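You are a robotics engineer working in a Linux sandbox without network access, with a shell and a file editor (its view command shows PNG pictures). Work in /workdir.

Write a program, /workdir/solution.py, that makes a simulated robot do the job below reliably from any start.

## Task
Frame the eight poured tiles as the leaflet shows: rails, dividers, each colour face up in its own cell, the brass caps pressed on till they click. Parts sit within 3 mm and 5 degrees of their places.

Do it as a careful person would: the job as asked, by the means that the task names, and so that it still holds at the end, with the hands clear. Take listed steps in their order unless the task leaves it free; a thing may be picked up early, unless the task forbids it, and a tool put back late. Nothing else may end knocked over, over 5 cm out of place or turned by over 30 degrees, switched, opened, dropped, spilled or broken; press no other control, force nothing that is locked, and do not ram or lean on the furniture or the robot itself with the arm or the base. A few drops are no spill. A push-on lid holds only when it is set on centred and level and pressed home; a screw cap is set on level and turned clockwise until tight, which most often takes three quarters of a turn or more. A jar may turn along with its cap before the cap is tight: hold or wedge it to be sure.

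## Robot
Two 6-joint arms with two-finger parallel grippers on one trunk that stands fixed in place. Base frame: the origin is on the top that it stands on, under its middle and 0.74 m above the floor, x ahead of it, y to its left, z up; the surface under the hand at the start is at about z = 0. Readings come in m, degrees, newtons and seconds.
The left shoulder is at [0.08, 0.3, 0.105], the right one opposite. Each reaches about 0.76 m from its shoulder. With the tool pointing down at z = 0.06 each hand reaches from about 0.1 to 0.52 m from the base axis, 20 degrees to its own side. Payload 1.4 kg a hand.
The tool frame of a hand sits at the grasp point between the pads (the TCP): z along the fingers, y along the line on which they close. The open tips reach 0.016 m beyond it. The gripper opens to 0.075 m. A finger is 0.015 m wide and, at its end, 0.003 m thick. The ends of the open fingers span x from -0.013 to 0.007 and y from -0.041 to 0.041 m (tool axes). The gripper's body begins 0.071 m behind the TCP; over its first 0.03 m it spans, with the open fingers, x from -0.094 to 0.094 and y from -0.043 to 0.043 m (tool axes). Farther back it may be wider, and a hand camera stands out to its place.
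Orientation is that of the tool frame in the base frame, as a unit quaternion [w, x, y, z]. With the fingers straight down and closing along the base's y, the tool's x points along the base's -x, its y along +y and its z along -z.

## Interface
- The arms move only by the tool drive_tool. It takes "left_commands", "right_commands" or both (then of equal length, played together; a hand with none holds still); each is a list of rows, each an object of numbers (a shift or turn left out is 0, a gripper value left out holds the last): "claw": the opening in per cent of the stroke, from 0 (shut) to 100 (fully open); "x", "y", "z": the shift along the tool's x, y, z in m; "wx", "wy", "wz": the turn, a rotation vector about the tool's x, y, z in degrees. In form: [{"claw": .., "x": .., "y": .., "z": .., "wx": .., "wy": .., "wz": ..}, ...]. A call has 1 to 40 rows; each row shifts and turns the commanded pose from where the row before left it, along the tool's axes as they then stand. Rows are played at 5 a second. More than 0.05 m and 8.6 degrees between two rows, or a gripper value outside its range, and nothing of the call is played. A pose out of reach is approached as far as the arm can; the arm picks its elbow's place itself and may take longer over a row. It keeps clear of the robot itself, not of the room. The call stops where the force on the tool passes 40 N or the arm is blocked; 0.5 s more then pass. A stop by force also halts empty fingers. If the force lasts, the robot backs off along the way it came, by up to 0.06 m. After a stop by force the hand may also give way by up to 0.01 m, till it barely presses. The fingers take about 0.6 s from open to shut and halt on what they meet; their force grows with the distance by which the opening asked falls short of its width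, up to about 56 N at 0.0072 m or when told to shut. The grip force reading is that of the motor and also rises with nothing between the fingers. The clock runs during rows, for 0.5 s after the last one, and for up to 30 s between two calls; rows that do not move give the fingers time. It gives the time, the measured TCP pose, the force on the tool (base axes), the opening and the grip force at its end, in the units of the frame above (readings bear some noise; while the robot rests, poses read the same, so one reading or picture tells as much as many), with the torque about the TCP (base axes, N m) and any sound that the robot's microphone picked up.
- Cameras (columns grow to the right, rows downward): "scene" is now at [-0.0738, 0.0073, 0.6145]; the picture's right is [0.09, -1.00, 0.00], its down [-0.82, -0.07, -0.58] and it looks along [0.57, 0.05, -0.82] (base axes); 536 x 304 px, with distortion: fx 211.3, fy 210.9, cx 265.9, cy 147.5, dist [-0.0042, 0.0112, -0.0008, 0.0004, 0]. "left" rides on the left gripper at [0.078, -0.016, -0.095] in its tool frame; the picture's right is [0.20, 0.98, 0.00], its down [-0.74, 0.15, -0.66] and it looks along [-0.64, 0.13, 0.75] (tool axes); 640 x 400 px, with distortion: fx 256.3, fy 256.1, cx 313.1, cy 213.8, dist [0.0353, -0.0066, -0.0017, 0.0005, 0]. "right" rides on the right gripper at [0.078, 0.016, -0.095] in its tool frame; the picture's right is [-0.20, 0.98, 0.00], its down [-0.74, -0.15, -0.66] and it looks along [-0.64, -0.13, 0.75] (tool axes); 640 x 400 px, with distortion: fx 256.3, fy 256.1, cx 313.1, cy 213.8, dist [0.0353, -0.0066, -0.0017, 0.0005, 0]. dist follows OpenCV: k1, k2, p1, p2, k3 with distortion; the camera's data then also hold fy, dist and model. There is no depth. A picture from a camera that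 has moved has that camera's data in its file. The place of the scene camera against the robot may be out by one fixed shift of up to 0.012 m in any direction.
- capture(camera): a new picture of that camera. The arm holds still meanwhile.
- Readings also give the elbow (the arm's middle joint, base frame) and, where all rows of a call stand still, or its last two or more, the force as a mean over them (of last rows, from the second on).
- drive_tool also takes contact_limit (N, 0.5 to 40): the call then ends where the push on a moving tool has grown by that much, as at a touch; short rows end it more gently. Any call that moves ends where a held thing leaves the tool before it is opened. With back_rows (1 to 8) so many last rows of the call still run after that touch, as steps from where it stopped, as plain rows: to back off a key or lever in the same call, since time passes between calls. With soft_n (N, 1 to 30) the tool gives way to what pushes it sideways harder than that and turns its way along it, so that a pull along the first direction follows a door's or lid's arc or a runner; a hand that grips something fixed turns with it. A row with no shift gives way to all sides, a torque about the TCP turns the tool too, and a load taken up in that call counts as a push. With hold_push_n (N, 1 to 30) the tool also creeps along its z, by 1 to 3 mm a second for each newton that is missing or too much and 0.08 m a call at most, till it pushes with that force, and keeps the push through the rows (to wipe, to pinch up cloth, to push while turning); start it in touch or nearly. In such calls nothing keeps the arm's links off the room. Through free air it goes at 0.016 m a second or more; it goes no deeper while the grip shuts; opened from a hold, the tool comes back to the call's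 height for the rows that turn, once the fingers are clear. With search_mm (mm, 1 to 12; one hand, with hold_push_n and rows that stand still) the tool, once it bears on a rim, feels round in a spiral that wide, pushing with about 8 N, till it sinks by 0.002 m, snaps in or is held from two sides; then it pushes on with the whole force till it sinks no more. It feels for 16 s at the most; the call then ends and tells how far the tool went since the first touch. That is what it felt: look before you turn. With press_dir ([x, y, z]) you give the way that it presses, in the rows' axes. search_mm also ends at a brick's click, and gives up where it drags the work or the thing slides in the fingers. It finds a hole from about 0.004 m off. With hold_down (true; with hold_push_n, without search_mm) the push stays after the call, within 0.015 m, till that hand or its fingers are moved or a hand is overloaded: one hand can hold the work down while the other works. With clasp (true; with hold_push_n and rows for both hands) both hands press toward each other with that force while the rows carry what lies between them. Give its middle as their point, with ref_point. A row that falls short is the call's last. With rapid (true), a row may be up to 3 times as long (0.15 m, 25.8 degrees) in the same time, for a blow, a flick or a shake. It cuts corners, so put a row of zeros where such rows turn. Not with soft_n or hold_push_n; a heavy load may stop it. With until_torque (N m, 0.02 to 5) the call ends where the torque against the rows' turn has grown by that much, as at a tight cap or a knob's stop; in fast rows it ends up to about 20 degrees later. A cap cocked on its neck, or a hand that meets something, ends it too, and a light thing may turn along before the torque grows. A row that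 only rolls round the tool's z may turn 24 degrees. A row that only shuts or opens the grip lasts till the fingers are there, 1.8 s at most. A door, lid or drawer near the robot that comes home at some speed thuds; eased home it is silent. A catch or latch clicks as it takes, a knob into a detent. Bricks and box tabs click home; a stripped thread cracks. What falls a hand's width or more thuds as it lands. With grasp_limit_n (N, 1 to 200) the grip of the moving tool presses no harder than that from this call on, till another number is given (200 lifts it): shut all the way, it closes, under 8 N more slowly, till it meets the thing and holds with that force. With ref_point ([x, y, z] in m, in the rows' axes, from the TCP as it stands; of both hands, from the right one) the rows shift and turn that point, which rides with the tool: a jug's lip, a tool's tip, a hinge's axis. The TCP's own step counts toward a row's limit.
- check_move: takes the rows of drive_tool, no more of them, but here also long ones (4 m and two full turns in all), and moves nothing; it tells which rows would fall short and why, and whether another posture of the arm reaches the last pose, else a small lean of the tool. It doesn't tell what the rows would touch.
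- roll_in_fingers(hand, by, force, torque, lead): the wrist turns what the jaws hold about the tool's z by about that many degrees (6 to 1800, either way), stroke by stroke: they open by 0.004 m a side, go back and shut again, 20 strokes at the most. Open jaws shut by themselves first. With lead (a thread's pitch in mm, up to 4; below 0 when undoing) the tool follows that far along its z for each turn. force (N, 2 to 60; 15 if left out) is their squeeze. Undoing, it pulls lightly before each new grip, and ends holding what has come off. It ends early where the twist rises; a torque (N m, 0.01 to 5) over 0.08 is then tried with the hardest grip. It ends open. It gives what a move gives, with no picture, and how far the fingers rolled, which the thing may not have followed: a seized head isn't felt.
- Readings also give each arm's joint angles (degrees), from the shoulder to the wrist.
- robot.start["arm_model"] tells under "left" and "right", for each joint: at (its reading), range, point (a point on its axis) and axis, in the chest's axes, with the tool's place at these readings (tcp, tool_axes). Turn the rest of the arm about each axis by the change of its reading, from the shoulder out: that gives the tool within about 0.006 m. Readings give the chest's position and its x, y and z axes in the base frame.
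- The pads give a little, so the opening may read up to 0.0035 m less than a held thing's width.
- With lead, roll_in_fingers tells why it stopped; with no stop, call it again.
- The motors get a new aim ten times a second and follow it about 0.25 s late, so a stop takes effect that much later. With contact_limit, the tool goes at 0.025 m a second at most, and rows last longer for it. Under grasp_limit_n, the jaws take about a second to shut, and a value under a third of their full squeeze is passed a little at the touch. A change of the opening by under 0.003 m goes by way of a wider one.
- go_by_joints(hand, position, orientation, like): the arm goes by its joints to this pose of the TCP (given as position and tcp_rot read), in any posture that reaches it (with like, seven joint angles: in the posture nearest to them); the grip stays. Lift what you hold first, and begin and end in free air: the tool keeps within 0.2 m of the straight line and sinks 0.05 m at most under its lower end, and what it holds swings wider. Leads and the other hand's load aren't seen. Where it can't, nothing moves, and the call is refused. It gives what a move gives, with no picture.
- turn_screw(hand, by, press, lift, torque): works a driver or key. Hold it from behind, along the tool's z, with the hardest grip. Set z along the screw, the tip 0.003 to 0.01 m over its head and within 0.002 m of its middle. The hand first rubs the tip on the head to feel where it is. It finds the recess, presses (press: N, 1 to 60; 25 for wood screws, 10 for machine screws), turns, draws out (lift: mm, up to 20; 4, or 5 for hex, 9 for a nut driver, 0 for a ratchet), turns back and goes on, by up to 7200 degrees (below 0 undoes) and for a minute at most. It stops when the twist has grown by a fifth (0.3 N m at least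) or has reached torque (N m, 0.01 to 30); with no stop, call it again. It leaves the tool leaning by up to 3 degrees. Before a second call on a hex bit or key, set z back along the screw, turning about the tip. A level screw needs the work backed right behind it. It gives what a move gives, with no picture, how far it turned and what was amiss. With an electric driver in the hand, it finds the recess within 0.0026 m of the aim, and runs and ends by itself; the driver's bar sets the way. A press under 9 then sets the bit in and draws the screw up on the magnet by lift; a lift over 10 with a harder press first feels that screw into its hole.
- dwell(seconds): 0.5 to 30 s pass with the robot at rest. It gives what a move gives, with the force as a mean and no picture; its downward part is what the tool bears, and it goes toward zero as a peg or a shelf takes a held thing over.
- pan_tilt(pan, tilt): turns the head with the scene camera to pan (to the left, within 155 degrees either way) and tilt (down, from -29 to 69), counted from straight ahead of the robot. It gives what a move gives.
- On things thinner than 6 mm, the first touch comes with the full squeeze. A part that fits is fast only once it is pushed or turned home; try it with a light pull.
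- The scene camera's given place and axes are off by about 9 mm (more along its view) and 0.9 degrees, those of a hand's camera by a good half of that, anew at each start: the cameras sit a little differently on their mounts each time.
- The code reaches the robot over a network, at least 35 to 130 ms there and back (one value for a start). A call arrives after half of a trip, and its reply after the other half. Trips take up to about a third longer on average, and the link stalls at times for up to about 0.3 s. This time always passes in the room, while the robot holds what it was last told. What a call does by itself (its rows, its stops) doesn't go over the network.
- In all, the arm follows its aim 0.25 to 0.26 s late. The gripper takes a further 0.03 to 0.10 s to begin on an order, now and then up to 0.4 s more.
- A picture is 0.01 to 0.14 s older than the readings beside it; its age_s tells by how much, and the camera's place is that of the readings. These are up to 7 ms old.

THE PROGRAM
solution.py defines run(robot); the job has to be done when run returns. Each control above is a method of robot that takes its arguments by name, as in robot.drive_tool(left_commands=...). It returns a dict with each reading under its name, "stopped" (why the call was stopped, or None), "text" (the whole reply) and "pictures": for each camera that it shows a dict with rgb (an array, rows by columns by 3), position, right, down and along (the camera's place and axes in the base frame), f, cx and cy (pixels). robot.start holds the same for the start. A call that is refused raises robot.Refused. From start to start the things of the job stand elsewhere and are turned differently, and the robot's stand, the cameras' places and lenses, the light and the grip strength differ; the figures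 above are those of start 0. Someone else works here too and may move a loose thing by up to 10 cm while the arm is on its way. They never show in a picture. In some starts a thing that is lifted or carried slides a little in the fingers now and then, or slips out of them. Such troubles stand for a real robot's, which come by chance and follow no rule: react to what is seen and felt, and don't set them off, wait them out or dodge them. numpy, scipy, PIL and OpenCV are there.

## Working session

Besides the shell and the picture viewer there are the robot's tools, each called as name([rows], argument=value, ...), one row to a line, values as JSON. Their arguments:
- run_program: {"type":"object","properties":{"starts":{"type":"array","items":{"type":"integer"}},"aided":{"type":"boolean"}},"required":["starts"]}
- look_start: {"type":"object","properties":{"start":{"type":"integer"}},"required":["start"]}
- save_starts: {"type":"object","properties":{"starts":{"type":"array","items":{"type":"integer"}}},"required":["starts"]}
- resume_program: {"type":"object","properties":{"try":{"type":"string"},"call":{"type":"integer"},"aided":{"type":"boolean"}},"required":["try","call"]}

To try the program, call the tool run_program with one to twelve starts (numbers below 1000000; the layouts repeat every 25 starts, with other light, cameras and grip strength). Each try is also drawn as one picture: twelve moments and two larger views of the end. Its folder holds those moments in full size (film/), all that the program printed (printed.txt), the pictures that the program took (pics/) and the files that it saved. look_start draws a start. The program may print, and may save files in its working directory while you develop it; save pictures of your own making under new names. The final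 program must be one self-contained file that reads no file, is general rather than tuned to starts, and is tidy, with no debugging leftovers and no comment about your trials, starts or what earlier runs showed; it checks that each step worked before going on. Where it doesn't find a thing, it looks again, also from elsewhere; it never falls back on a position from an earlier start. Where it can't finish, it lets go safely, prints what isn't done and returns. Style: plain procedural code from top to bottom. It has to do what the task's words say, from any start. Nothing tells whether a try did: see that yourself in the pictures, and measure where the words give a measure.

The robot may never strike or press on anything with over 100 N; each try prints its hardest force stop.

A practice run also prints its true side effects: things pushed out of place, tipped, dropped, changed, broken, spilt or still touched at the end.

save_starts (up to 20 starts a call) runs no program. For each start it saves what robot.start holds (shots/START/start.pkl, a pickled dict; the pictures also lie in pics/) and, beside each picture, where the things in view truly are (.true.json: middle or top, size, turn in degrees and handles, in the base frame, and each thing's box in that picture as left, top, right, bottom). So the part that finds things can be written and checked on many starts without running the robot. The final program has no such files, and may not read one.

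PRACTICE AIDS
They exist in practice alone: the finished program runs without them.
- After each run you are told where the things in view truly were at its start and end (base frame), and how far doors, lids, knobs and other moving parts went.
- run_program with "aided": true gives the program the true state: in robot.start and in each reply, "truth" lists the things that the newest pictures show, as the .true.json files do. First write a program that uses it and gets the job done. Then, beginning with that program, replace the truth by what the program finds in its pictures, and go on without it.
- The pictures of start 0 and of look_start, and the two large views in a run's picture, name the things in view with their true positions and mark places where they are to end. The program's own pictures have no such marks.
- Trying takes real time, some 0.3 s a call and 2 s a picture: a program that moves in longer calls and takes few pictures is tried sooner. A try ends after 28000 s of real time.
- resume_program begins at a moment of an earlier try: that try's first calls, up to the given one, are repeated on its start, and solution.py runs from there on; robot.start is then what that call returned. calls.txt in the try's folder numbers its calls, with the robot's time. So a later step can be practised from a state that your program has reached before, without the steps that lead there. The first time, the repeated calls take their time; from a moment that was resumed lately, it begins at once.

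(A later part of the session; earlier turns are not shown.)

```bash
cd /workdir; cat src/p1_math.py src/p2_shapes.py
```

```text
"""Frames eight poured tiles with a two-armed robot.

One Kalman filter holds the poses of all parts and the errors of both arms. Every picture corrects it by
fitting the edges of the known shapes. Parts are picked and set in the leaflet's order, and each step is
checked in a picture. Lengths are in metres unless they are multiplied by MM.
"""
import itertools

import cv2
import numpy as np
from scipy.spatial import ConvexHull
from scipy.spatial.transform import Rotation

MM = 0.001
DEG = np.pi / 180
HANDS = ("left", "right")
X, Y, Z = np.eye(3)
DOWN = np.diag([-1.0, 1.0, -1.0])


class Failed(Exception):
    """A step did not work."""


# ---------------------------------------------------------------- poses (all take stacks as well)

def skew(v):
    return np.cross(np.eye(3), np.asarray(v, float)[..., None, :])


def turn(vector):
    """Rotation matrix of a rotation vector."""
    k = skew(vector)
    angle = np.linalg.norm(vector, axis=-1)[..., None, None]
    return np.eye(3) + np.sinc(angle / np.pi) * k + 0.5 * np.sinc(angle / (2 * np.pi)) ** 2 * k @ k


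def turn_vector(matrix):
    return Rotation.from_matrix(matrix.reshape(-1, 3, 3)).as_rotvec().reshape(matrix.shape[:-1])


def pose(place=(0, 0, 0), axes=np.eye(3)):
    result = np.zeros(np.broadcast_shapes(np.shape(place)[:-1], axes.shape[:-2]) + (4, 4))
    result[..., :3, :3], result[..., :3, 3], result[..., 3, 3] = axes, place, 1
    return result


def flat_pose(x, y, z, yaw):
    return pose((x, y, z), turn(Z * yaw))


def yaw_of(frame):
    return np.arctan2(frame[..., 1, 0], frame[..., 0, 0])


def inverse(frame):
    axes = np.swapaxes(frame[..., :3, :3], -1, -2)
    return pose(-(axes @ frame[..., :3, 3:])[..., 0], axes)


def apply(frame, points):
    return points @ np.swapaxes(frame[..., :3, :3], -1, -2) + frame[..., None, :3, 3]


def shifted(frame, shift):
    return pose(shift) @ frame


def step(six):
    """Pose of a small shift and rotation vector."""
    return pose(six[..., :3], turn(six[..., 3:]))


def gap(start, goal):
    """Shift and rotation vector from one pose to another, in the outer frame's axes."""
    spin = turn_vector(goal[..., :3, :3] @ np.swapaxes(start[..., :3, :3], -1, -2))
    return np.concatenate([goal[..., :3, 3] - start[..., :3, 3], spin], -1)


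def moved(frame, six):
    return pose(frame[..., :3, 3] + six[..., :3], turn(six[..., 3:]) @ frame[..., :3, :3])


def carry_over(frame):
    """Matrix that takes a small step in a frame to the same step in the outer frame."""
    axes = frame[:3, :3]
    return np.block([[axes, skew(frame[:3, 3]) @ axes], [np.zeros((3, 3)), axes]])


def squared_up(axes):
    return Rotation.from_matrix(np.array(axes, float)).as_matrix()


def ramp(value, low, high):
    return np.clip((value - low) / (high - low), 0, 1)


def spread(shift, angle):
    """Six standard deviations from millimetres and degrees."""
    return np.r_[np.broadcast_to(shift, 3) * MM, np.broadcast_to(angle, 3) * DEG]


def is_near(one, other, shift, angle):
    """Whether two poses are within so many millimetres and degrees along each axis."""
    return (np.abs(gap(one, other)) < spread(shift, angle)).all(-1)


# ---------------------------------------------------------------- arms

JOINTS = [0, 1, 3, 4, 5, 6]
LINK_MASSES = np.array([0.1, 1.4, 1.0, 0.45, 0.4, 0.7])
# An arm that is stretched farther reads its own friction as a large force.
LEAST_ELBOW = 30 * DEG
# An arm's errors: joint offsets, sag of four joints, the base, the tool, and a rest that varies with place.
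REST_SPREAD = spread((0.8, 0.8, 1.0), 0.15)
ERROR_SPREAD = np.r_[[2.5 * DEG] * 6, [0.3 * DEG] * 4, spread((12, 12, 8), 1.0), spread(4, 1.0), REST_SPREAD]


def make_arm(start, hand):
    model = start["arm_model"][hand]
    chest = np.array(start["chest position"])
    axes = np.array(model["axis"])[JOINTS]
    return {
        "hand": hand,
        "at": np.radians(model["at"])[JOINTS],
        "range": np.radians(model["range"])[JOINTS],
        "points": np.array(model["point"])[JOINTS] + chest,
        "axes": axes / np.linalg.norm(axes, axis=1, keepdims=True),
        "tool": pose(model["tcp"] + chest, squared_up(np.transpose(model["tool_axes"]))),
        "errors": np.zeros(len(ERROR_SPREAD)),
        "awkward": [],
    }


def chain(arm, joints):
    """The tool's pose as read, and each joint's point and axis."""
    turns = turn(arm["axes"] * (joints - arm["at"])[..., None])
    links = pose(arm["points"] - (turns @ arm["points"][..., None])[..., 0], turns)
    for i in range(1, 6):
        links[..., i, :, :] = links[..., i - 1, :, :] @ links[..., i, :, :]
    points = (links[..., :3, :3] @ arm["points"][..., None])[..., 0] + links[..., :3, 3]
    return links[..., 5, :, :] @ arm["tool"], points, (links[..., :3, :3] @ arm["axes"][..., None])[..., 0]


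def jacobian(tool, points, axes):
    return np.swapaxes(np.concatenate([np.cross(axes, tool[..., None, :3, 3] - points), axes], -1), -1, -2)


def gravity_torques(tool, points, axes):
    middles = (points[..., 1:4, :] + points[..., 2:5, :]) / 2
    centres = np.concatenate([points[..., 1:2, :], middles, points[..., 5:, :],
                              apply(tool, np.array([[-0.043, 0, -0.09]]))], -2)
    moments = np.cumsum((centres * LINK_MASSES[:, None])[..., ::-1, :], -2)[..., ::-1, :]
    levers = moments - points * np.cumsum(LINK_MASSES[::-1])[::-1, None]
    return (np.cross(levers, -9.81 * Z) * axes).sum(-1)


def true_chain(arm, joints):
    """Like chain, but the tool is where the estimated errors put it."""
    errors = arm["errors"]
    bent = joints + errors[:6]
    bent[..., 1:5] += errors[6:10] * gravity_torques(*chain(arm, joints))[..., 1:5]
    tool, points, axes = chain(arm, bent)
    base = step(errors[10:16])
    return moved(base @ tool @ step(errors[16:22]), errors[22:]), apply(base, points), axes @ base[:3, :3].T


def error_effects(arm, joints):
    """Step of the tool, in its own axes, for each of the arm's errors."""
    tool, points, axes = true_chain(arm, joints)
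    local = carry_over(pose(axes=tool[:3, :3].T))
    swing = local @ jacobian(tool, points, axes)
    sag = (swing * gravity_torques(tool, points, axes))[:, 1:5]
    return np.hstack([swing, sag, carry_over(inverse(tool)), np.eye(6), local])


def first_guess(arm, goal):
    wrist = apply(goal, np.array([[-0.043, 0, -0.131]]))[..., 0, :] - arm["points"][0]
    bearing = np.arctan2(wrist[..., 1], wrist[..., 0])
    roll = (bearing - np.arctan2(-goal[..., 0, 1], goal[..., 1, 1]) + np.pi) % (2 * np.pi) - np.pi
    joints = np.zeros(bearing.shape + (6,)) + (0, 0.6, 1.2, 1.0, np.pi / 2, 0)
    joints[..., 0], joints[..., 5] = bearing * np.sign(arm["axes"][0, 2]), -roll
    return joints


def solve(arm, goal, guess=None, model=true_chain):
    """Joint angles for a tool pose, and the angle that is left to the nearest limit (below 0: no way)."""
    joints = first_guess(arm, goal) if guess is None else np.zeros(goal.shape[:-2] + (6,)) + guess
    weights = np.array([1, 1, 1, 0.2, 0.2, 0.2])
    for _ in range(12):
        state = model(arm, joints)
        miss = gap(state[0], goal) * weights
        if np.abs(miss).max() < 2e-5:
            break
        slope = np.swapaxes(jacobian(*state), -1, -2) * weights
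        change = np.linalg.solve(slope @ np.swapaxes(slope, -1, -2) + 1e-5 * np.eye(6), slope @ miss[..., None])
        joints = joints + change[..., 0] / np.maximum(1, 2 * np.abs(change).max(-2))
    room = np.minimum(joints - arm["range"][:, 0], arm["range"][:, 1] - joints).min(-1)
    room = np.minimum(room, (joints[..., 2] - LEAST_ELBOW) / 3)
    return joints, np.where(np.abs(miss).max(-1) < 5e-4, room, -1.0)


# ---------------------------------------------------------------- shapes (in millimetres)

# Colours as they look once the picture is scaled so that the table has its own colour.
TABLE = np.array([205.0, 180.0, 135.0])
COLOURS = {
    "grey": (120, 122, 121), "wood": (240, 220, 155), "peg": (190, 130, 72), "brown": (108, 82, 62),
    "white": (250, 250, 238), "brass": (190, 140, 30), "black": (45, 42, 38),
    "teal": (47, 170, 174), "gold": (238, 175, 62), "cream": (252, 242, 195), "green": (136, 212, 47),
    "blue": (70, 90, 182), "purple": (108, 58, 145), "pink": (255, 130, 178), "red": (212, 56, 53),
}
SIDE_LIGHT = np.array([0.55, 0.49, 0.42])
TILES = ("teal", "gold", "cream", "green", "blue", "purple", "pink", "red")
SIZES = {"nest": (182, 310, 11.4), "board": (160, 288, 8), "long rail": (288, 22, 12), "short rail": (160, 22, 12),
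         "cap": (16, 16, 13), "long divider": (243, 12, 10), "short divider": (115, 12, 10)}
SIZES.update({colour: (50, 50, 20) for colour in TILES})
HALF = {kind: np.array(size) * MM / 2 for kind, size in SIZES.items()}
BOARD_TOP = 13 * MM
TILE_BEVEL = 0.8
# Pixels by which light and blur may make a whole body look fatter or thinner.
GROWTH = 0.6


def solid(corners, colour, side_light=SIDE_LIGHT):
    """A convex solid with its faces, their colours, and sample points along its edges."""
    corners = np.array(corners, float) * MM
    planes = ConvexHull(corners).equations
    planes = planes[np.unique(np.round(planes, 5) + 0.0, axis=0, return_index=True)[1]]
    lies_on = np.abs(corners @ planes[:, :3].T + planes[:, 3]) < 1e-7
    edges = []
    for i, j in itertools.combinations(range(len(corners)), 2):
        faces = planes[lies_on[i] & lies_on[j], :3]
        if len(faces) >= 2:
            span = corners[j] - corners[i]
            count = max(1, round(np.linalg.norm(span) / (1.5 * MM)))
            edges += [np.r_[corners[i] + span * (k + 0.5) / count, span / count, faces[0], faces[1]]
                      for k in range(count)]
    colours = np.where(planes[:, 2:3] > 0.5, 1.0, side_light) * COLOURS[colour]
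    return {"corners": corners, "planes": planes, "edges": np.array(edges), "colours": colours}


def block(colour, xs, ys, zs, side_light=SIDE_LIGHT):
    return solid(list(itertools.product(xs, ys, zs)), colour, side_light)


def turned(colour, x, y, rings):
    angles = np.arange(12) * np.pi / 6
    return solid([(x + 1.02 * r * np.cos(a), y + 1.02 * r * np.sin(a), z) for r, z in rings for a in angles], colour)


def finger(side, pad, shift=0.0):
    """The solids of one finger, from its tip up, grown by pad."""
    rings = [[(x, side * (y + shift), z) for x in (7 + pad, back - pad) for y in (inner - pad, outer + pad)]
             for z, back, inner, outer in ((16 + pad, -5.5, 0.4, 3.1), (-10.2, -27.5, 1, 7.6),
                                           (-46.1, -61.9, 3.9, 22.5), (-62.6, -98.5, 5.4, 51))]
    return [solid(lower + upper, "black") for lower, upper in zip(rings, rings[1:])]


def make_shapes():
    rounded = [np.multiply(signs, np.array([25, 25, 10]) - TILE_BEVEL * (1 - axis))
               for signs in itertools.product((-1, 1), repeat=3) for axis in (X, Y, Z)]
    shapes = {colour: [solid(rounded, colour)] for colour in TILES}
    walls = [((-90.9, -80.7), (-155.1, 155.1)), ((80.7, 90.9), (30, 155.1)), ((80.7, 90.9), (-155.1, -30)),
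             ((-80.7, 80.7), (144.7, 155.1)), ((-80.7, 80.7), (-155.1, -144.7))]
    shapes["nest"] = [block("grey", xs, ys, (-5.7, 5.7)) for xs, ys in walls]
    shapes["nest"] += [block("black", (-80.7, 80.7), (-144.7, 144.7), (-5.7, -0.7)),
                       block("grey", (80.7, 90.9), (-30, 30), (-5.7, -0.7))]
    shapes["board"] = [block("wood", (-80, 80), (-144, 144), (-4, 4), 0.45 * SIDE_LIGHT),
                       block("brass", (80, 103), (-12, 12), (-4, -2))]
    shapes["board"] += [turned("peg", x, y, ((3.9, 4), (3.9, 22.5), (3, 24))) for x in (-69, 69) for y in (-133, 133)]
    shapes["long rail"] = [block("brown", (-144, 144), (-11, 11), (-6, 0)),
                           block("brown", (-121.5, 121.5), (-11, 11), (0, 6))]
    shapes["short rail"] = [block("brown", (-57.5, 57.5), (-11, 11), (-6, 0)),
                            block("brown", (-80, 80), (-11, 11), (0, 6))]
    shapes["long divider"] = [block("white", (-121.5, 121.5), (-6, 6), (-5, 0))]
    shapes["long divider"] += [block("white", (x - 25.5, x + 25.5), (-6, 6), (0, 5)) for x in (-96, -32, 32, 96)]
    shapes["short divider"] = [block("white", (-57.5, 57.5), (-6, 6), (0, 5))]
    shapes["short divider"] += [block("white", (x - 25.5, x + 25.5), (-6, 6), (-5, 0)) for x in (-32, 32)]
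    shapes["cap"] = [turned("brass", 0, 0, ((8, -6.5), (8, 2.5), (6, 5.3), (2.5, 6.5)))]
    return shapes


SHAPES = make_shapes()
FINGER_MASKS = {side: finger(side, 0.8) for side in (-1, 1)}
PALM_MASK = [block("black", (-95, 9), (-90, 90), (-100, -64.5))]


# ---------------------------------------------------------------- pictures

def to_pixels(view, rays):
    k1, k2, p1, p2, k3 = view["dist"]
    x, y = rays[..., 0], rays[..., 1]
    square = np.minimum(x * x + y * y, 4)
    scale = 1 + square * (k1 + square * (k2 + square * k3))
    return np.stack([view["f"] * (x * scale + 2 * p1 * x * y + p2 * (square + 2 * x * x)) + view["cx"],
                     view["fy"] * (y * scale + p1 * (square + 2 * y * y) + 2 * p2 * x * y) + view["cy"]], -1)


def to_rays(view, pixels):
    lens = np.array([[view["f"], 0, view["cx"]], [0, view["fy"], view["cy"]], [0, 0, 1]])
    return cv2.undistortPoints(np.array(pixels, float).reshape(-1, 1, 2), lens, np.array(view["dist"])).reshape(-1, 2)


def project(view, points):
    """Pixels of points in the camera's frame; those behind it land far outside the picture."""
    depth = points[..., 2:]
    return np.where(depth > 0.01, to_pixels(view, points[..., :2] / np.maximum(depth, 0.01)), -1e4)


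def sample(image, pixels, outside=cv2.BORDER_CONSTANT):
    pixels = pixels.astype(np.float32)
    return cv2.remap(image, pixels[..., 0], pixels[..., 1], cv2.INTER_LINEAR, borderMode=outside)


def cast(rays, bodies):
    """Depth, colour and body number along camera rays.

    A body is (solids, pose in the camera, use). Its use is true if its edges are to be matched, False if it is
    only background, and None if it masks the picture.
    """
    rays = np.c_[rays, np.ones(len(rays))].astype(np.float32)
    depth, colour, owner = np.full(len(rays), 9.0), np.tile(TABLE, (len(rays), 1)), np.full(len(rays), -1)
    for number, (solids, frame, _) in enumerate(bodies):
        for part in solids:
            corners = apply(frame, part["corners"])
            if corners[:, 2].min() > 0.01:
                flat = corners[:, :2] / corners[:, 2:]
                (left, top), (right, bottom) = flat.min(0), flat.max(0)
                near = np.flatnonzero((rays[:, 0] > left) & (rays[:, 0] < right)
                                      & (rays[:, 1] > top) & (rays[:, 1] < bottom))
            else:
                near = np.arange(len(rays) * (corners[:, 2].max() > 0.01))
            normals = part["planes"][:, :3] @ frame[:3, :3].T
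            heights = part["planes"][:, 3] - normals @ frame[:3, 3]
            front = heights > 0
            if not len(near) or not front.any():
                continue
            nearness = (normals / -heights[:, None]).astype(np.float32) @ rays[near].T
            face, entry = nearness[front].argmin(0), nearness[front].min(0)
            hit = entry > np.maximum(nearness[~front].max(0), 1 / depth[near])
            depth[near[hit]], owner[near[hit]] = 1 / entry[hit], number
            colour[near[hit]] = part["colours"][front][face[hit]]
    return depth, colour, owner


def edge_samples(view, bodies, spacing):
    """Visible points on the bodies' edges: place in the camera's frame, normal in the picture, body number."""
    height, width = view["image"].shape[:2]
    found = [np.zeros((0, 6))]
    for number, (solids, frame, use) in enumerate(bodies):
        if not use:
            continue
        edges = np.vstack([part["edges"] for part in solids])
        points, spans = apply(frame, edges[:, :3]), edges[:, 3:6] @ frame[:3, :3].T
        eye = inverse(frame)[:3, 3] - edges[:, :3]
        first, second = (eye * edges[:, 6:9]).sum(1) > 0, (eye * edges[:, 9:]).sum(1) > 0
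        depth = np.maximum(points[:, 2:], 0.01)
        along = (spans[:, :2] - points[:, :2] / depth * spans[:, 2:]) / depth
        length = np.linalg.norm(along, axis=1) + 1e-12
        pixels = project(view, points)
        keep = (first != second) | first & ((edges[:, 6:9] * edges[:, 9:]).sum(1) < 0.75)
        keep &= (points[:, 2] > 0.03) & (pixels > 3).all(1) & (pixels < (width - 4, height - 4)).all(1)
        keep &= np.arange(len(edges)) * 0.618034 % 1 < length * view["f"] / spacing
        found.append(np.c_[points, -along[:, 1] / length, along[:, 0] / length, np.full(len(edges), number)][keep])
    found = np.vstack(found)
    return found[cast(found[:, :2] / found[:, 2:3], bodies)[0] > found[:, 2] - 0.4 * MM]


def match_edges(view, bodies, reach, scale):
    """Edge samples (with the way out of their body), how many pixels off each is found, and how alike it looks.

    The hand's shadow changes colours, so close to it a lone edge may also match any sharp edge, as second best.
    """
    samples = edge_samples(view, bodies, (3 if view["camera"] == "scene" else 5) * scale)
    rays, normals = samples[:, :2] / samples[:, 2:3], samples[:, 3:5] * scale / view["f"]
    half, span = 5, int(np.ceil(reach / scale)) + 1
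    across = np.arange(-half, half)[:, None] + 0.5
    _, colours, owners = cast((rays[:, None] + across * normals[:, None]).reshape(-1, 2), bodies)
    steps = np.diff(colours.reshape(-1, 2 * half, 3), axis=1)
    masks, owners = np.array([use is None for _, _, use in bodies] + [False]), owners.reshape(-1, 2 * half)
    samples = np.c_[samples, (owners[:, [0, -1]] == samples[:, 5:]) @ (1, -1)]
    heights = np.linalg.norm(steps, axis=2)
    lone = ((heights[:, 1:-1] > 20).sum(1) == 1) & (samples[:, 2] < 0.2)
    keep = (heights[:, half - 1] > 20) & ~masks[owners].any(1)
    if not keep.any():
        return samples[keep], np.zeros(0), np.zeros(0)
    samples, rays, normals = samples[keep], rays[keep], normals[keep]
    taps = np.arange(1 - half, half)
    blur = np.exp(-0.5 * ((taps[:, None] - taps) / 1.1) ** 2) / (1.1 * 2.5066)
    wanted, plain, window = blur @ steps[keep], blur[half - 1], np.exp(-0.5 * (taps / 3) ** 2)

    image = view["image"] if scale == 1 else cv2.GaussianBlur(view["image"], (0, 0), 0.6 * scale)
    lines = rays[:, None] + (np.arange(-half - span, half + span)[:, None] + 0.5) * normals[:, None]
    sideways = (normals[:, ::-1] * (-1.2, 1.2))[:, None]
    profile = sum(sample(image, to_pixels(view, lines + k * sideways), cv2.BORDER_REPLICATE) for k in (-1, 0, 1)) / 3
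    seen = np.lib.stride_tricks.sliding_window_view(np.diff(profile, axis=1), len(taps), axis=1)
    seen_power = np.einsum("nsci,i->ns", seen * seen, window) + 1e-3
    wanted_power, plain_power = np.einsum("nic,i->n", wanted * wanted, window)[:, None], plain ** 2 @ window
    cross, sharp = np.einsum("nsci,nic->ns", seen, wanted * window[:, None]), np.linalg.norm(seen @ (plain * window), axis=2)
    likeness = np.hstack([
        cross / (2 * np.sqrt(seen_power * wanted_power)) + cross / (seen_power + wanted_power),
        0.75 * sharp / np.sqrt(seen_power * plain_power) * ramp(sharp / plain_power, 6, 22) * lone[keep, None]])
    cross, offsets = np.hstack([cross, sharp]), np.tile(np.arange(-span, span + 1), 2)
    peaks = (cross >= np.roll(cross, 1, 1)) & (cross >= np.roll(cross, -1, 1)) & (np.abs(offsets) < span)
    likeness = np.where(peaks, likeness, -1)
    best, rows = (likeness - 0.15 * (offsets / span) ** 2).argmax(1), np.arange(len(samples))
    before, peak, after = cross[rows, best - 1], cross[rows, best], cross[rows, best + 1]
    fraction = np.clip(0.5 * (before - after) / np.minimum(before - 2 * peak + after, -1e-6), -0.5, 0.5)
    return samples, (offsets[best] + fraction) * scale, likeness[rows, best]


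def edge_slopes(view, samples, frame):
    """Pixels that each sample moves for a small step of its body in the body's own axes."""
    rays = samples[:, :2] / samples[:, 2:3]
    slopes = np.c_[samples[:, 3:5], -(samples[:, 3:5] * rays).sum(1)] * view["f"] / samples[:, 2:3] @ frame[:3, :3]
    return np.c_[slopes, np.cross(apply(inverse(frame), samples[:, :3]), slopes)]


def weigh(samples, slopes, likeness, misses, scale):
    """Weighted slopes for a fit that lets each body grow or shrink a little."""
    weights = np.clip((likeness - 0.35) / 0.4, 0, 1) / (1.5 * scale * (1 + misses ** 2)) ** 2
    growth = (samples[:, 5] == np.unique(samples[:, 5])[:, None]) * samples[:, 6]
    weighted = slopes.T * weights
    return weighted - weighted @ growth.T / (growth ** 2 @ weights + GROWTH ** -2) @ (growth * weights)


def given_pose(picture):
    return pose(picture["position"], squared_up(np.transpose([picture["right"], picture["down"], picture["along"]])))


def tolerances(view, samples):
    """Pixels by which each edge sample may be off and still agree."""
    return 1 + 0.4 * MM * view["f"] / samples[:, 2]


def fit_alone(view, solids, frame, others, doubt, stages):
    """Fits one body with the camera fixed. Gives its pose, its edge samples and the share of them that agree."""
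    firmness, offset = np.linalg.inv(doubt), np.zeros(6)
    others = [(shape, place, None if use is None else False) for shape, place, use in others]
    for reach, scale in stages:
        samples, misses, likeness = match_edges(view, [(solids, frame @ step(offset), True)] + others, reach, scale)
        slopes, change = edge_slopes(view, samples, frame @ step(offset)), np.zeros(6)
        for width in np.geomspace(reach, 0.5 * scale + 0.1 * reach, 8):
            weighted = weigh(samples, slopes, likeness, (misses - slopes @ change) / (width * tolerances(view, samples)), scale)
            change = np.linalg.solve(weighted @ slopes + firmness, weighted @ misses - firmness @ offset)
        offset = offset + change
    agree = (likeness > 0.45) & (np.abs(misses - slopes @ change) < tolerances(view, samples))
    return frame @ step(offset), len(agree), agree.sum() / max(len(agree), 1)


def find_mount(view, nominal, opening):
    """The camera's pose in the tool's frame, from the outline of the open fingers; None if they are not seen."""
    tips = [part for side in (-1, 1) for part in finger(side, 0, opening / MM / 2)[:2]]
    outline = np.zeros(view["image"].shape[:2], np.uint8)
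    for part in tips:
        pixels = project(view, apply(inverse(nominal), part["corners"]))
        cv2.fillConvexPoly(outline, cv2.convexHull(pixels.astype(np.int32)), 1)
    dark = (view["image"].max(2) < 85) & (np.ptp(view["image"], axis=2) < 30)
    overlap = cv2.matchTemplate(dark[110:290, 130:500].astype(np.float32) - 0.5,
                                outline[150:250, 170:460].astype(np.float32) - 0.5, cv2.TM_CCORR)
    row, column = np.unravel_index(overlap.argmax(), overlap.shape)
    tool = shifted(inverse(nominal), np.array([column - 40, row - 40, 0]) * 0.12 / view["f"])
    for stages in (((16, 2), (10, 2)), ((6, 1), (3, 1), (2, 1))):
        palm = PALM_MASK, tool @ pose(Z * 0.0195), None
        tool, count, share = fit_alone(view, tips, tool, [palm], np.diag(spread(8, 0.3) ** 2), stages)
    return inverse(tool) if count > 30 and share > 0.7 else None
```

```bash
cd /workdir; cat src/p3_filter.py
```

```text
# ---------------------------------------------------------------- the filter

KINDS = ["nest", "board"] + ["long rail"] * 2 + ["short rail"] * 2 + ["cap"] * 4 + ["long divider"]
KINDS += ["short divider"] * 3 + list(TILES)
VIEW_SPREAD = spread(0.12, 0.05)
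BOARD_PLAY = spread((0.45, 0.45, 0.05), (0.02, 0.02, 0.15))
UNSEEN = {"samples": 0, "agreement": 0.0, "worse half": 0.0, "ends": 0.0}
world = {}


def set_up(robot):
    """Everything that the program knows lives in world; each arm, thing and the head own a slot in the filter."""
    start = robot.start
    world.update(robot=robot, reply=start, clicks=0, random=np.random.default_rng(0), head={"errors": np.zeros(6)},
                 bare=np.zeros(MAP_SIZE, np.uint8), room=np.full(MAP_SIZE, -1.0))
    world["things"] = [dict(UNSEEN, kind=kind, state="lost", pose=np.eye(4)) for kind in KINDS]
    world.update({kind: world["things"][KINDS.index(kind)] for kind in ("nest", "board", "long divider")})
    for hand in HANDS:
        arm = world[hand] = make_arm(start, hand)
        arm["joints"] = arm["aim"] = arm["rest joints"] = arm["at"]
        arm["nominal mount"] = arm["mount"] = inverse(arm["tool"]) @ given_pose(start["pictures"][hand])
    spreads = []
    for owner, own in [(world[hand], ERROR_SPREAD) for hand in HANDS] + [(world["head"], spread(7, 0.6))] + [
            (thing, spread(1, 1)) for thing in world["things"]]:
        owner["slot"] = np.arange(len(own)) + len(spreads)
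        spreads += list(own)
    world["doubt"] = np.diag(np.square(spreads))


def forget(slot, spreads):
    world["doubt"][slot, :] = world["doubt"][:, slot] = 0
    loosen(slot, spreads)


def loosen(slot, spreads):
    world["doubt"][slot, slot] += spreads ** 2


def grip_doubt(thing, spreads):
    """Doubt of a held thing that may have moved by so much about the point where it is pinched, in the tool's axes."""
    link = carry_over(inverse(thing["pose"]) @ pose(Z * 0.011))
    return link * spreads ** 2 @ link.T


def loosen_grip(thing, spreads):
    world["doubt"][np.ix_(thing["slot"], thing["slot"])] += grip_doubt(thing, spreads)


def lay(thing, frame, shift=4.0, angle=4.0):
    """Notes that a thing lies flat at about this pose."""
    thing.update(state="loose", pose=flat_pose(*frame[:3, 3], yaw_of(frame)))
    forget(thing["slot"], spread((shift, shift, 0.05), (0.03, 0.03, angle)))


def tie(thing, frame, anchor, spreads):
    """Notes that a thing sits at this pose on another, give or take so much."""
    thing.update(state="set", pose=anchor["pose"] @ frame)
    link, doubt = carry_over(inverse(frame)), world["doubt"]
    doubt[thing["slot"]] = link @ doubt[anchor["slot"]]
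    doubt[:, thing["slot"]] = doubt[:, anchor["slot"]] @ link.T
    loosen(thing["slot"], spreads)


def jolt_board():
    """The board may have moved within the little play of its nest, and what is set on it moves along."""
    board, links = world["board"], np.zeros((len(world["doubt"]), 6))
    for thing in world["things"][1:]:
        if thing["state"] == "set":
            links[thing["slot"]] = carry_over(inverse(thing["pose"]) @ board["pose"]) * (1, 1, 0, 0, 0, 1)
            loosen(thing["slot"], spread((0.2, 0.2, 0), (0, 0, 0.1)) * (thing is not board))
    shift_estimate(0.4 * links @ gap(np.eye(4), inverse(board["pose"]) @ world["nest"]["pose"]))
    kept = np.eye(len(links))
    kept[:, board["slot"]] -= 0.4 * links
    world["doubt"] = kept @ world["doubt"] @ kept.T + 0.64 * links * BOARD_PLAY ** 2 @ links.T


def shift_estimate(change):
    for owner in (world["left"], world["right"], world["head"]):
        owner["errors"] = owner["errors"] + change[owner["slot"]]
    for thing in world["things"]:
        thing["pose"] = thing["pose"] @ step(change[thing["slot"]])


def age_rest(arm, joints):
    """The part of an arm's error that varies with place is forgotten as the arm travels."""
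    way = gap(chain(arm, arm["rest joints"])[0], chain(arm, joints)[0])
    kept = np.exp(-np.linalg.norm(way / spread(150, 45)) - 0.02)
    rest = arm["slot"][-6:]
    arm["errors"] = np.r_[arm["errors"][:-6], arm["errors"][-6:] * kept]
    arm["rest joints"] = joints
    world["doubt"][rest, :] *= kept
    world["doubt"][:, rest] *= kept
    loosen(rest, REST_SPREAD * np.sqrt(1 - kept ** 2))
    loosen(arm["slot"], ERROR_SPREAD * 0.004)


def camera_pose(view):
    if view["camera"] == "scene":
        return view["given"] @ step(world["head"]["errors"])
    arm = world[view["camera"]]
    return true_chain(arm, view["joints"])[0] @ arm["mount"]


def camera_effects(view):
    """Step of the camera, in its own axes, for each number in the filter."""
    effects = np.zeros((6, len(world["doubt"])))
    if view["camera"] == "scene":
        effects[:, world["head"]["slot"]] = np.eye(6)
    else:
        arm = world[view["camera"]]
        effects[:, arm["slot"]] = carry_over(inverse(arm["mount"])) @ error_effects(arm, view["joints"])
    return effects


def hand_masks(view):
    if view["camera"] == "scene":
        return []
    tool = inverse(world[view["camera"]]["mount"])
    return [(FINGER_MASKS[side], tool @ pose(Y * side * view["opening"] / 2), None) for side in (-1, 1)] + [
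        (PALM_MASK, tool, None)]


def bodies_in(view):
    """What should show in a view. The pose of a held thing is kept in the frame of its tool."""
    outer, bodies = inverse(camera_pose(view)), []
    for thing in world["things"]:
        if thing["state"] == view["camera"]:
            bodies.append((SHAPES[thing["kind"]], inverse(world[thing["state"]]["mount"]) @ thing["pose"], thing))
        elif thing["state"] in ("loose", "set"):
            frame = outer @ thing["pose"]
            reach = 0.7 if view["camera"] != "scene" else 2
            if -0.1 < frame[2, 3] and np.linalg.norm(frame[:3, 3]) < reach:
                bodies.append((SHAPES[thing["kind"]], frame, thing))
    return bodies + hand_masks(view)


def tint(colours):
    """Colours in a space where distance tells how unlike they are."""
    logs = np.log(np.asarray(colours, np.float32) + 15)
    return logs @ np.array([[0.23, 2, 0], [0.23, -2, 2], [0.23, 0, -2]], np.float32)


def aim_roughly(view):
    """Searches the camera poses that the filter allows for the one whose colours agree best with the picture."""
    height, width = view["image"].shape[:2]
    grid = np.stack(np.meshgrid(np.arange(0, width, 4), np.arange(0, height, 4)), -1)
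    rays, bodies = to_rays(view, grid), bodies_in(view)
    depth, colours, owners = cast(rays, bodies)
    riding = np.array([use is None or use["state"] in HANDS for _, _, use in bodies] + [False])[owners]
    telling = (owners >= 0) & ~riding & (np.linalg.norm(tint(colours) - tint(TABLE), axis=1) > 0.35)
    chosen = world["random"].permutation(np.flatnonzero(telling))[:500]
    effects = camera_effects(view)
    allowed = effects @ world["doubt"] @ effects.T
    if len(chosen) < 20:
        return np.zeros(len(world["doubt"]))
    points, wanted = np.c_[rays[chosen], np.ones(len(chosen))] * depth[chosen, None], tint(colours[chosen])
    image = tint(cv2.GaussianBlur(view["image"], (0, 0), 1.5))
    image[cv2.resize(riding.reshape(grid.shape[:2]).astype(np.uint8), (width, height)) > 0] = 0
    mean, cloud = np.zeros(6), allowed * 1.5
    for _ in range(10):
        tries = world["random"].multivariate_normal(mean, cloud, 500, method="cholesky")
        seen = sample(image, project(view, apply(inverse(step(tries)), points)))
        best = tries[np.argsort(-np.exp(-((seen - wanted) ** 2).sum(-1) / 0.15).sum(1))[:35]]
        mean, cloud = best.mean(0), np.cov(best.T) * 1.2 + cloud * 0.15
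    return world["doubt"] @ effects.T @ np.linalg.solve(allowed, mean)


def fit_edges(view, change, things):
    """Moves the estimate till the edges of these things meet. Notes how well each agrees, and gives the new doubt."""
    doubt, effects, wanted = world["doubt"], camera_effects(view), [id(thing) for thing in things]
    shift_estimate(change)
    for thing in world["things"]:
        thing.update(UNSEEN)
    for reach, scale in stages_for(view):
        bodies = [(shape, frame, use and id(use) in wanted and use) for shape, frame, use in bodies_in(view)]
        samples, misses, likeness = match_edges(view, bodies, reach, scale)
        numbers = np.unique(samples[:, 5]).astype(int)
        if not len(numbers):
            return doubt
        links, slopes = np.zeros((len(numbers), 6, len(doubt))), np.zeros((len(samples), len(numbers), 6))
        members = samples[:, 5] == numbers[:, None]
        for i, number in enumerate(numbers):
            _, frame, thing = bodies[number]
            links[i] = -carry_over(inverse(frame)) @ effects * (thing["state"] not in HANDS)
            links[i, :, thing["slot"]] += np.eye(6)
            slopes[members[i], i] = edge_slopes(view, samples[members[i]], frame)
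        crosswise = np.abs(slopes.sum(1)[:, 0]) > 0.4 * np.linalg.norm(slopes.sum(1)[:, :3], axis=1)
        links, slopes = links.reshape(-1, len(doubt)), slopes.reshape(len(samples), -1)
        allowed = links @ doubt @ links.T + np.diag(np.tile(VIEW_SPREAD, len(numbers)) ** 2)
        whole, left = misses + slopes @ (links @ change), misses
        sizes, trusted = tolerances(view, samples), np.ones(len(samples), bool)
        for width in np.geomspace(reach, 0.5 * scale + 0.1 * reach, 8):
            weighted = weigh(samples, slopes, likeness * trusted, left / (width * sizes), scale)
            blend = np.linalg.inv(np.eye(len(allowed)) + weighted @ slopes @ allowed)
            pull = blend @ weighted @ whole
            left = whole - slopes @ (allowed @ pull)
            agreeing = (likeness > 0.45) & (np.abs(left) < sizes)
            shares = (members & agreeing).sum(1) / members.sum(1)
            trusted = (shares > 0.4) @ members if reach <= 3 and width < 1.2 else trusted
        shift_estimate(doubt @ (links.T @ pull) - change)
        change = doubt @ (links.T @ pull)
    for number, own in zip(numbers, members):
        ahead = apply(inverse(bodies[number][1]), samples[:, :3])[:, 0] > 0
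        *halves, ends = [(agreeing[own & part].sum() + 2) / ((own & part).sum() + 3) for part in (ahead, ~ahead, crosswise)]
        bodies[number][2].update({"samples": own.sum(), "agreement": agreeing[own].mean(), "worse half": min(halves),
                                  "ends": ends})
    gain = links @ doubt
    doubt = doubt - gain.T @ blend @ weighted @ slopes @ gain
    return (doubt + doubt.T) / 2


def stages_for(view):
    """How far to seek edges, and how much to blur, in pixels, from coarse to fine."""
    return ((5, 1), (3, 1)) if view["camera"] == "scene" else ((16, 3), (10, 2), (5, 1), (3, 1))


def may_be_hidden(view, thing):
    """Whether something tall may stand between a hand's camera and a distant loose thing."""
    if view["camera"] == "scene" or thing["state"] != "loose":
        return False
    sight = np.linspace(camera_pose(view)[:3, 3], thing["pose"][:3, 3], 20)
    return np.linalg.norm(sight[-1] - sight[0]) > 0.22 and tall_distance(sight).min() < 0


def snapshot():
    return world["doubt"].copy(), [(owner, dict(owner)) for owner in [world[name] for name in HANDS + ("head",)] + world["things"]]


def restore(saved):
    world["doubt"] = saved[0].copy()
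    for owner, old in saved[1]:
        owner.update(old)


def study(view):
    """Corrects the filter with a picture. Tells whether the picture could be matched with what is known."""
    before = snapshot()
    things = [thing for thing in world["things"] if not may_be_hidden(view, thing)]
    effects, doubt = camera_effects(view), world["doubt"]
    blur = np.sqrt(np.diag(effects @ doubt @ effects.T) @ [25, 25, 10, 1, 1, 0.5]) * view["f"]
    for attempt in range(int(blur > 8), 3):
        new_doubt = fit_edges(view, aim_roughly(view) if attempt else np.zeros(len(doubt)), things)
        marks = np.array([(thing["samples"], thing["agreement"]) for thing in things if thing["state"] not in HANDS])
        view["agreement"] = marks.prod(1).sum() / max(marks[:, 0].sum(), 1)
        if view["agreement"] > 0.55 or marks[:, 0].sum() < 15 and not attempt:
            world["doubt"] = new_doubt
            return True
        restore(before)
    world["doubt"] = fit_edges(view, np.zeros(len(doubt)), [thing for thing in things if thing["state"] in HANDS])
    return False


def refit(view, thing, doubt, lift=0.0):
    """Seeks a thing within this doubt from many starts, and moves it if it clearly fits better there."""
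    outer = inverse(world[thing["state"]]["mount"] if thing["state"] in HANDS else camera_pose(view))
    shape, others = SHAPES[thing["kind"]], [body for body in bodies_in(view) if body[2] is not thing]
    shifts = world["random"].multivariate_normal(np.r_[Z * lift, 0, 0, 0], doubt, 30, method="cholesky")
    starts, before, needed = outer @ thing["pose"] @ step(shifts), snapshot(), max(thing["agreement"] + 0.18, 0.5)
    for stages, kept in ((((9, 1), (4, 1)), 4), (((6, 1), (3, 1), (3, 1)), 1)):
        fits = [fit_alone(view, shape, start, others, doubt / 6, stages) for start in starts]
        fits.sort(key=lambda fit: -fit[1] * fit[2] / (fit[1] + 3))
        starts = [fit[0] for fit in fits[:kept]]
    if fits[0][2] > needed:
        thing["pose"] = inverse(outer) @ fits[0][0]
        forget(thing["slot"], spread(0.05, 0.05))
        world["doubt"][np.ix_(thing["slot"], thing["slot"])] += doubt / 16
        study(view)
        if thing["agreement"] < needed:
            restore(before)


def evenly_lit(view):
    """The picture, scaled smoothly so that the table and the board have their own colours all over it."""
    image = view["rgb"].astype(np.float32)
    height, width = image.shape[:2]
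    x, y = np.meshgrid(np.linspace(-1, 1, width), np.linspace(-height / width, height / width, height))
    terms = np.dstack([np.ones_like(x), x, y, x * x, x * y, y * y])
    rays = to_rays(view, np.stack(np.meshgrid(np.arange(0, width, 6), np.arange(0, height, 6)), -1))
    _, colours, owners = cast(rays, bodies_in(view))
    camera = camera_pose(view)
    ways = np.c_[rays, np.ones(len(rays))] @ camera[:3, :3].T
    ground = camera[:2, 3] + ways[:, :2] * camera[2, 3] / np.maximum(-ways[:, 2:], 1e-3)
    table = (np.abs(ground - (0.35, world["nest"]["pose"][1, 3])) < (0.35, 0.5)).all(1)
    table &= (room_at(ground) > 0) | (not world["bare"].any())
    plain = (owners < 0) & table | (colours == COLOURS["wood"]).all(1)
    some = image[::6, ::6].reshape(-1, 3)
    ratios = np.log((some + 1) / colours)
    plain &= (np.ptp(ratios, axis=1) < 0.3) & (ratios.mean(1) > -0.7)
    if plain.sum() < 40:
        return image
    ratios, rows = ratios[plain], terms[::6, ::6].reshape(-1, 6)[plain]
    field = np.vstack([np.median(ratios, axis=0), np.zeros((5, 3))])
    for scatter in (0.2, 0.15, 0.1, 0.07, 0.07):
        weighted = rows.T / (1 + ((ratios - rows @ field) ** 2).sum(1) / scatter ** 2) ** 2
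        field = np.linalg.solve(weighted @ rows + np.diag([0, 1, 1, 2, 2, 2]), weighted @ ratios)
    light = terms @ field
    bounded = np.clip(light.mean(2, keepdims=True), *np.percentile((rows @ field).mean(1), (1, 99)))
    return image / np.exp(bounded + np.median(rows @ field - (rows @ field).mean(1, keepdims=True), axis=0)).astype(np.float32)


def make_view(camera, picture):
    view = dict(picture, camera=camera, given=given_pose(picture))
    if camera != "scene":
        arm = world[camera]
        view["opening"] = world["reply"][camera + "_opening"]
        view["joints"] = solve(arm, view["given"] @ inverse(arm["nominal mount"]), arm["joints"], chain)[0]
        age_rest(arm, view["joints"])
    view["image"] = evenly_lit(view)
    view["clear"] = clear_of_arms(view) if camera == "scene" else np.ones(view["image"].shape[:2], np.uint8)
    return view
```

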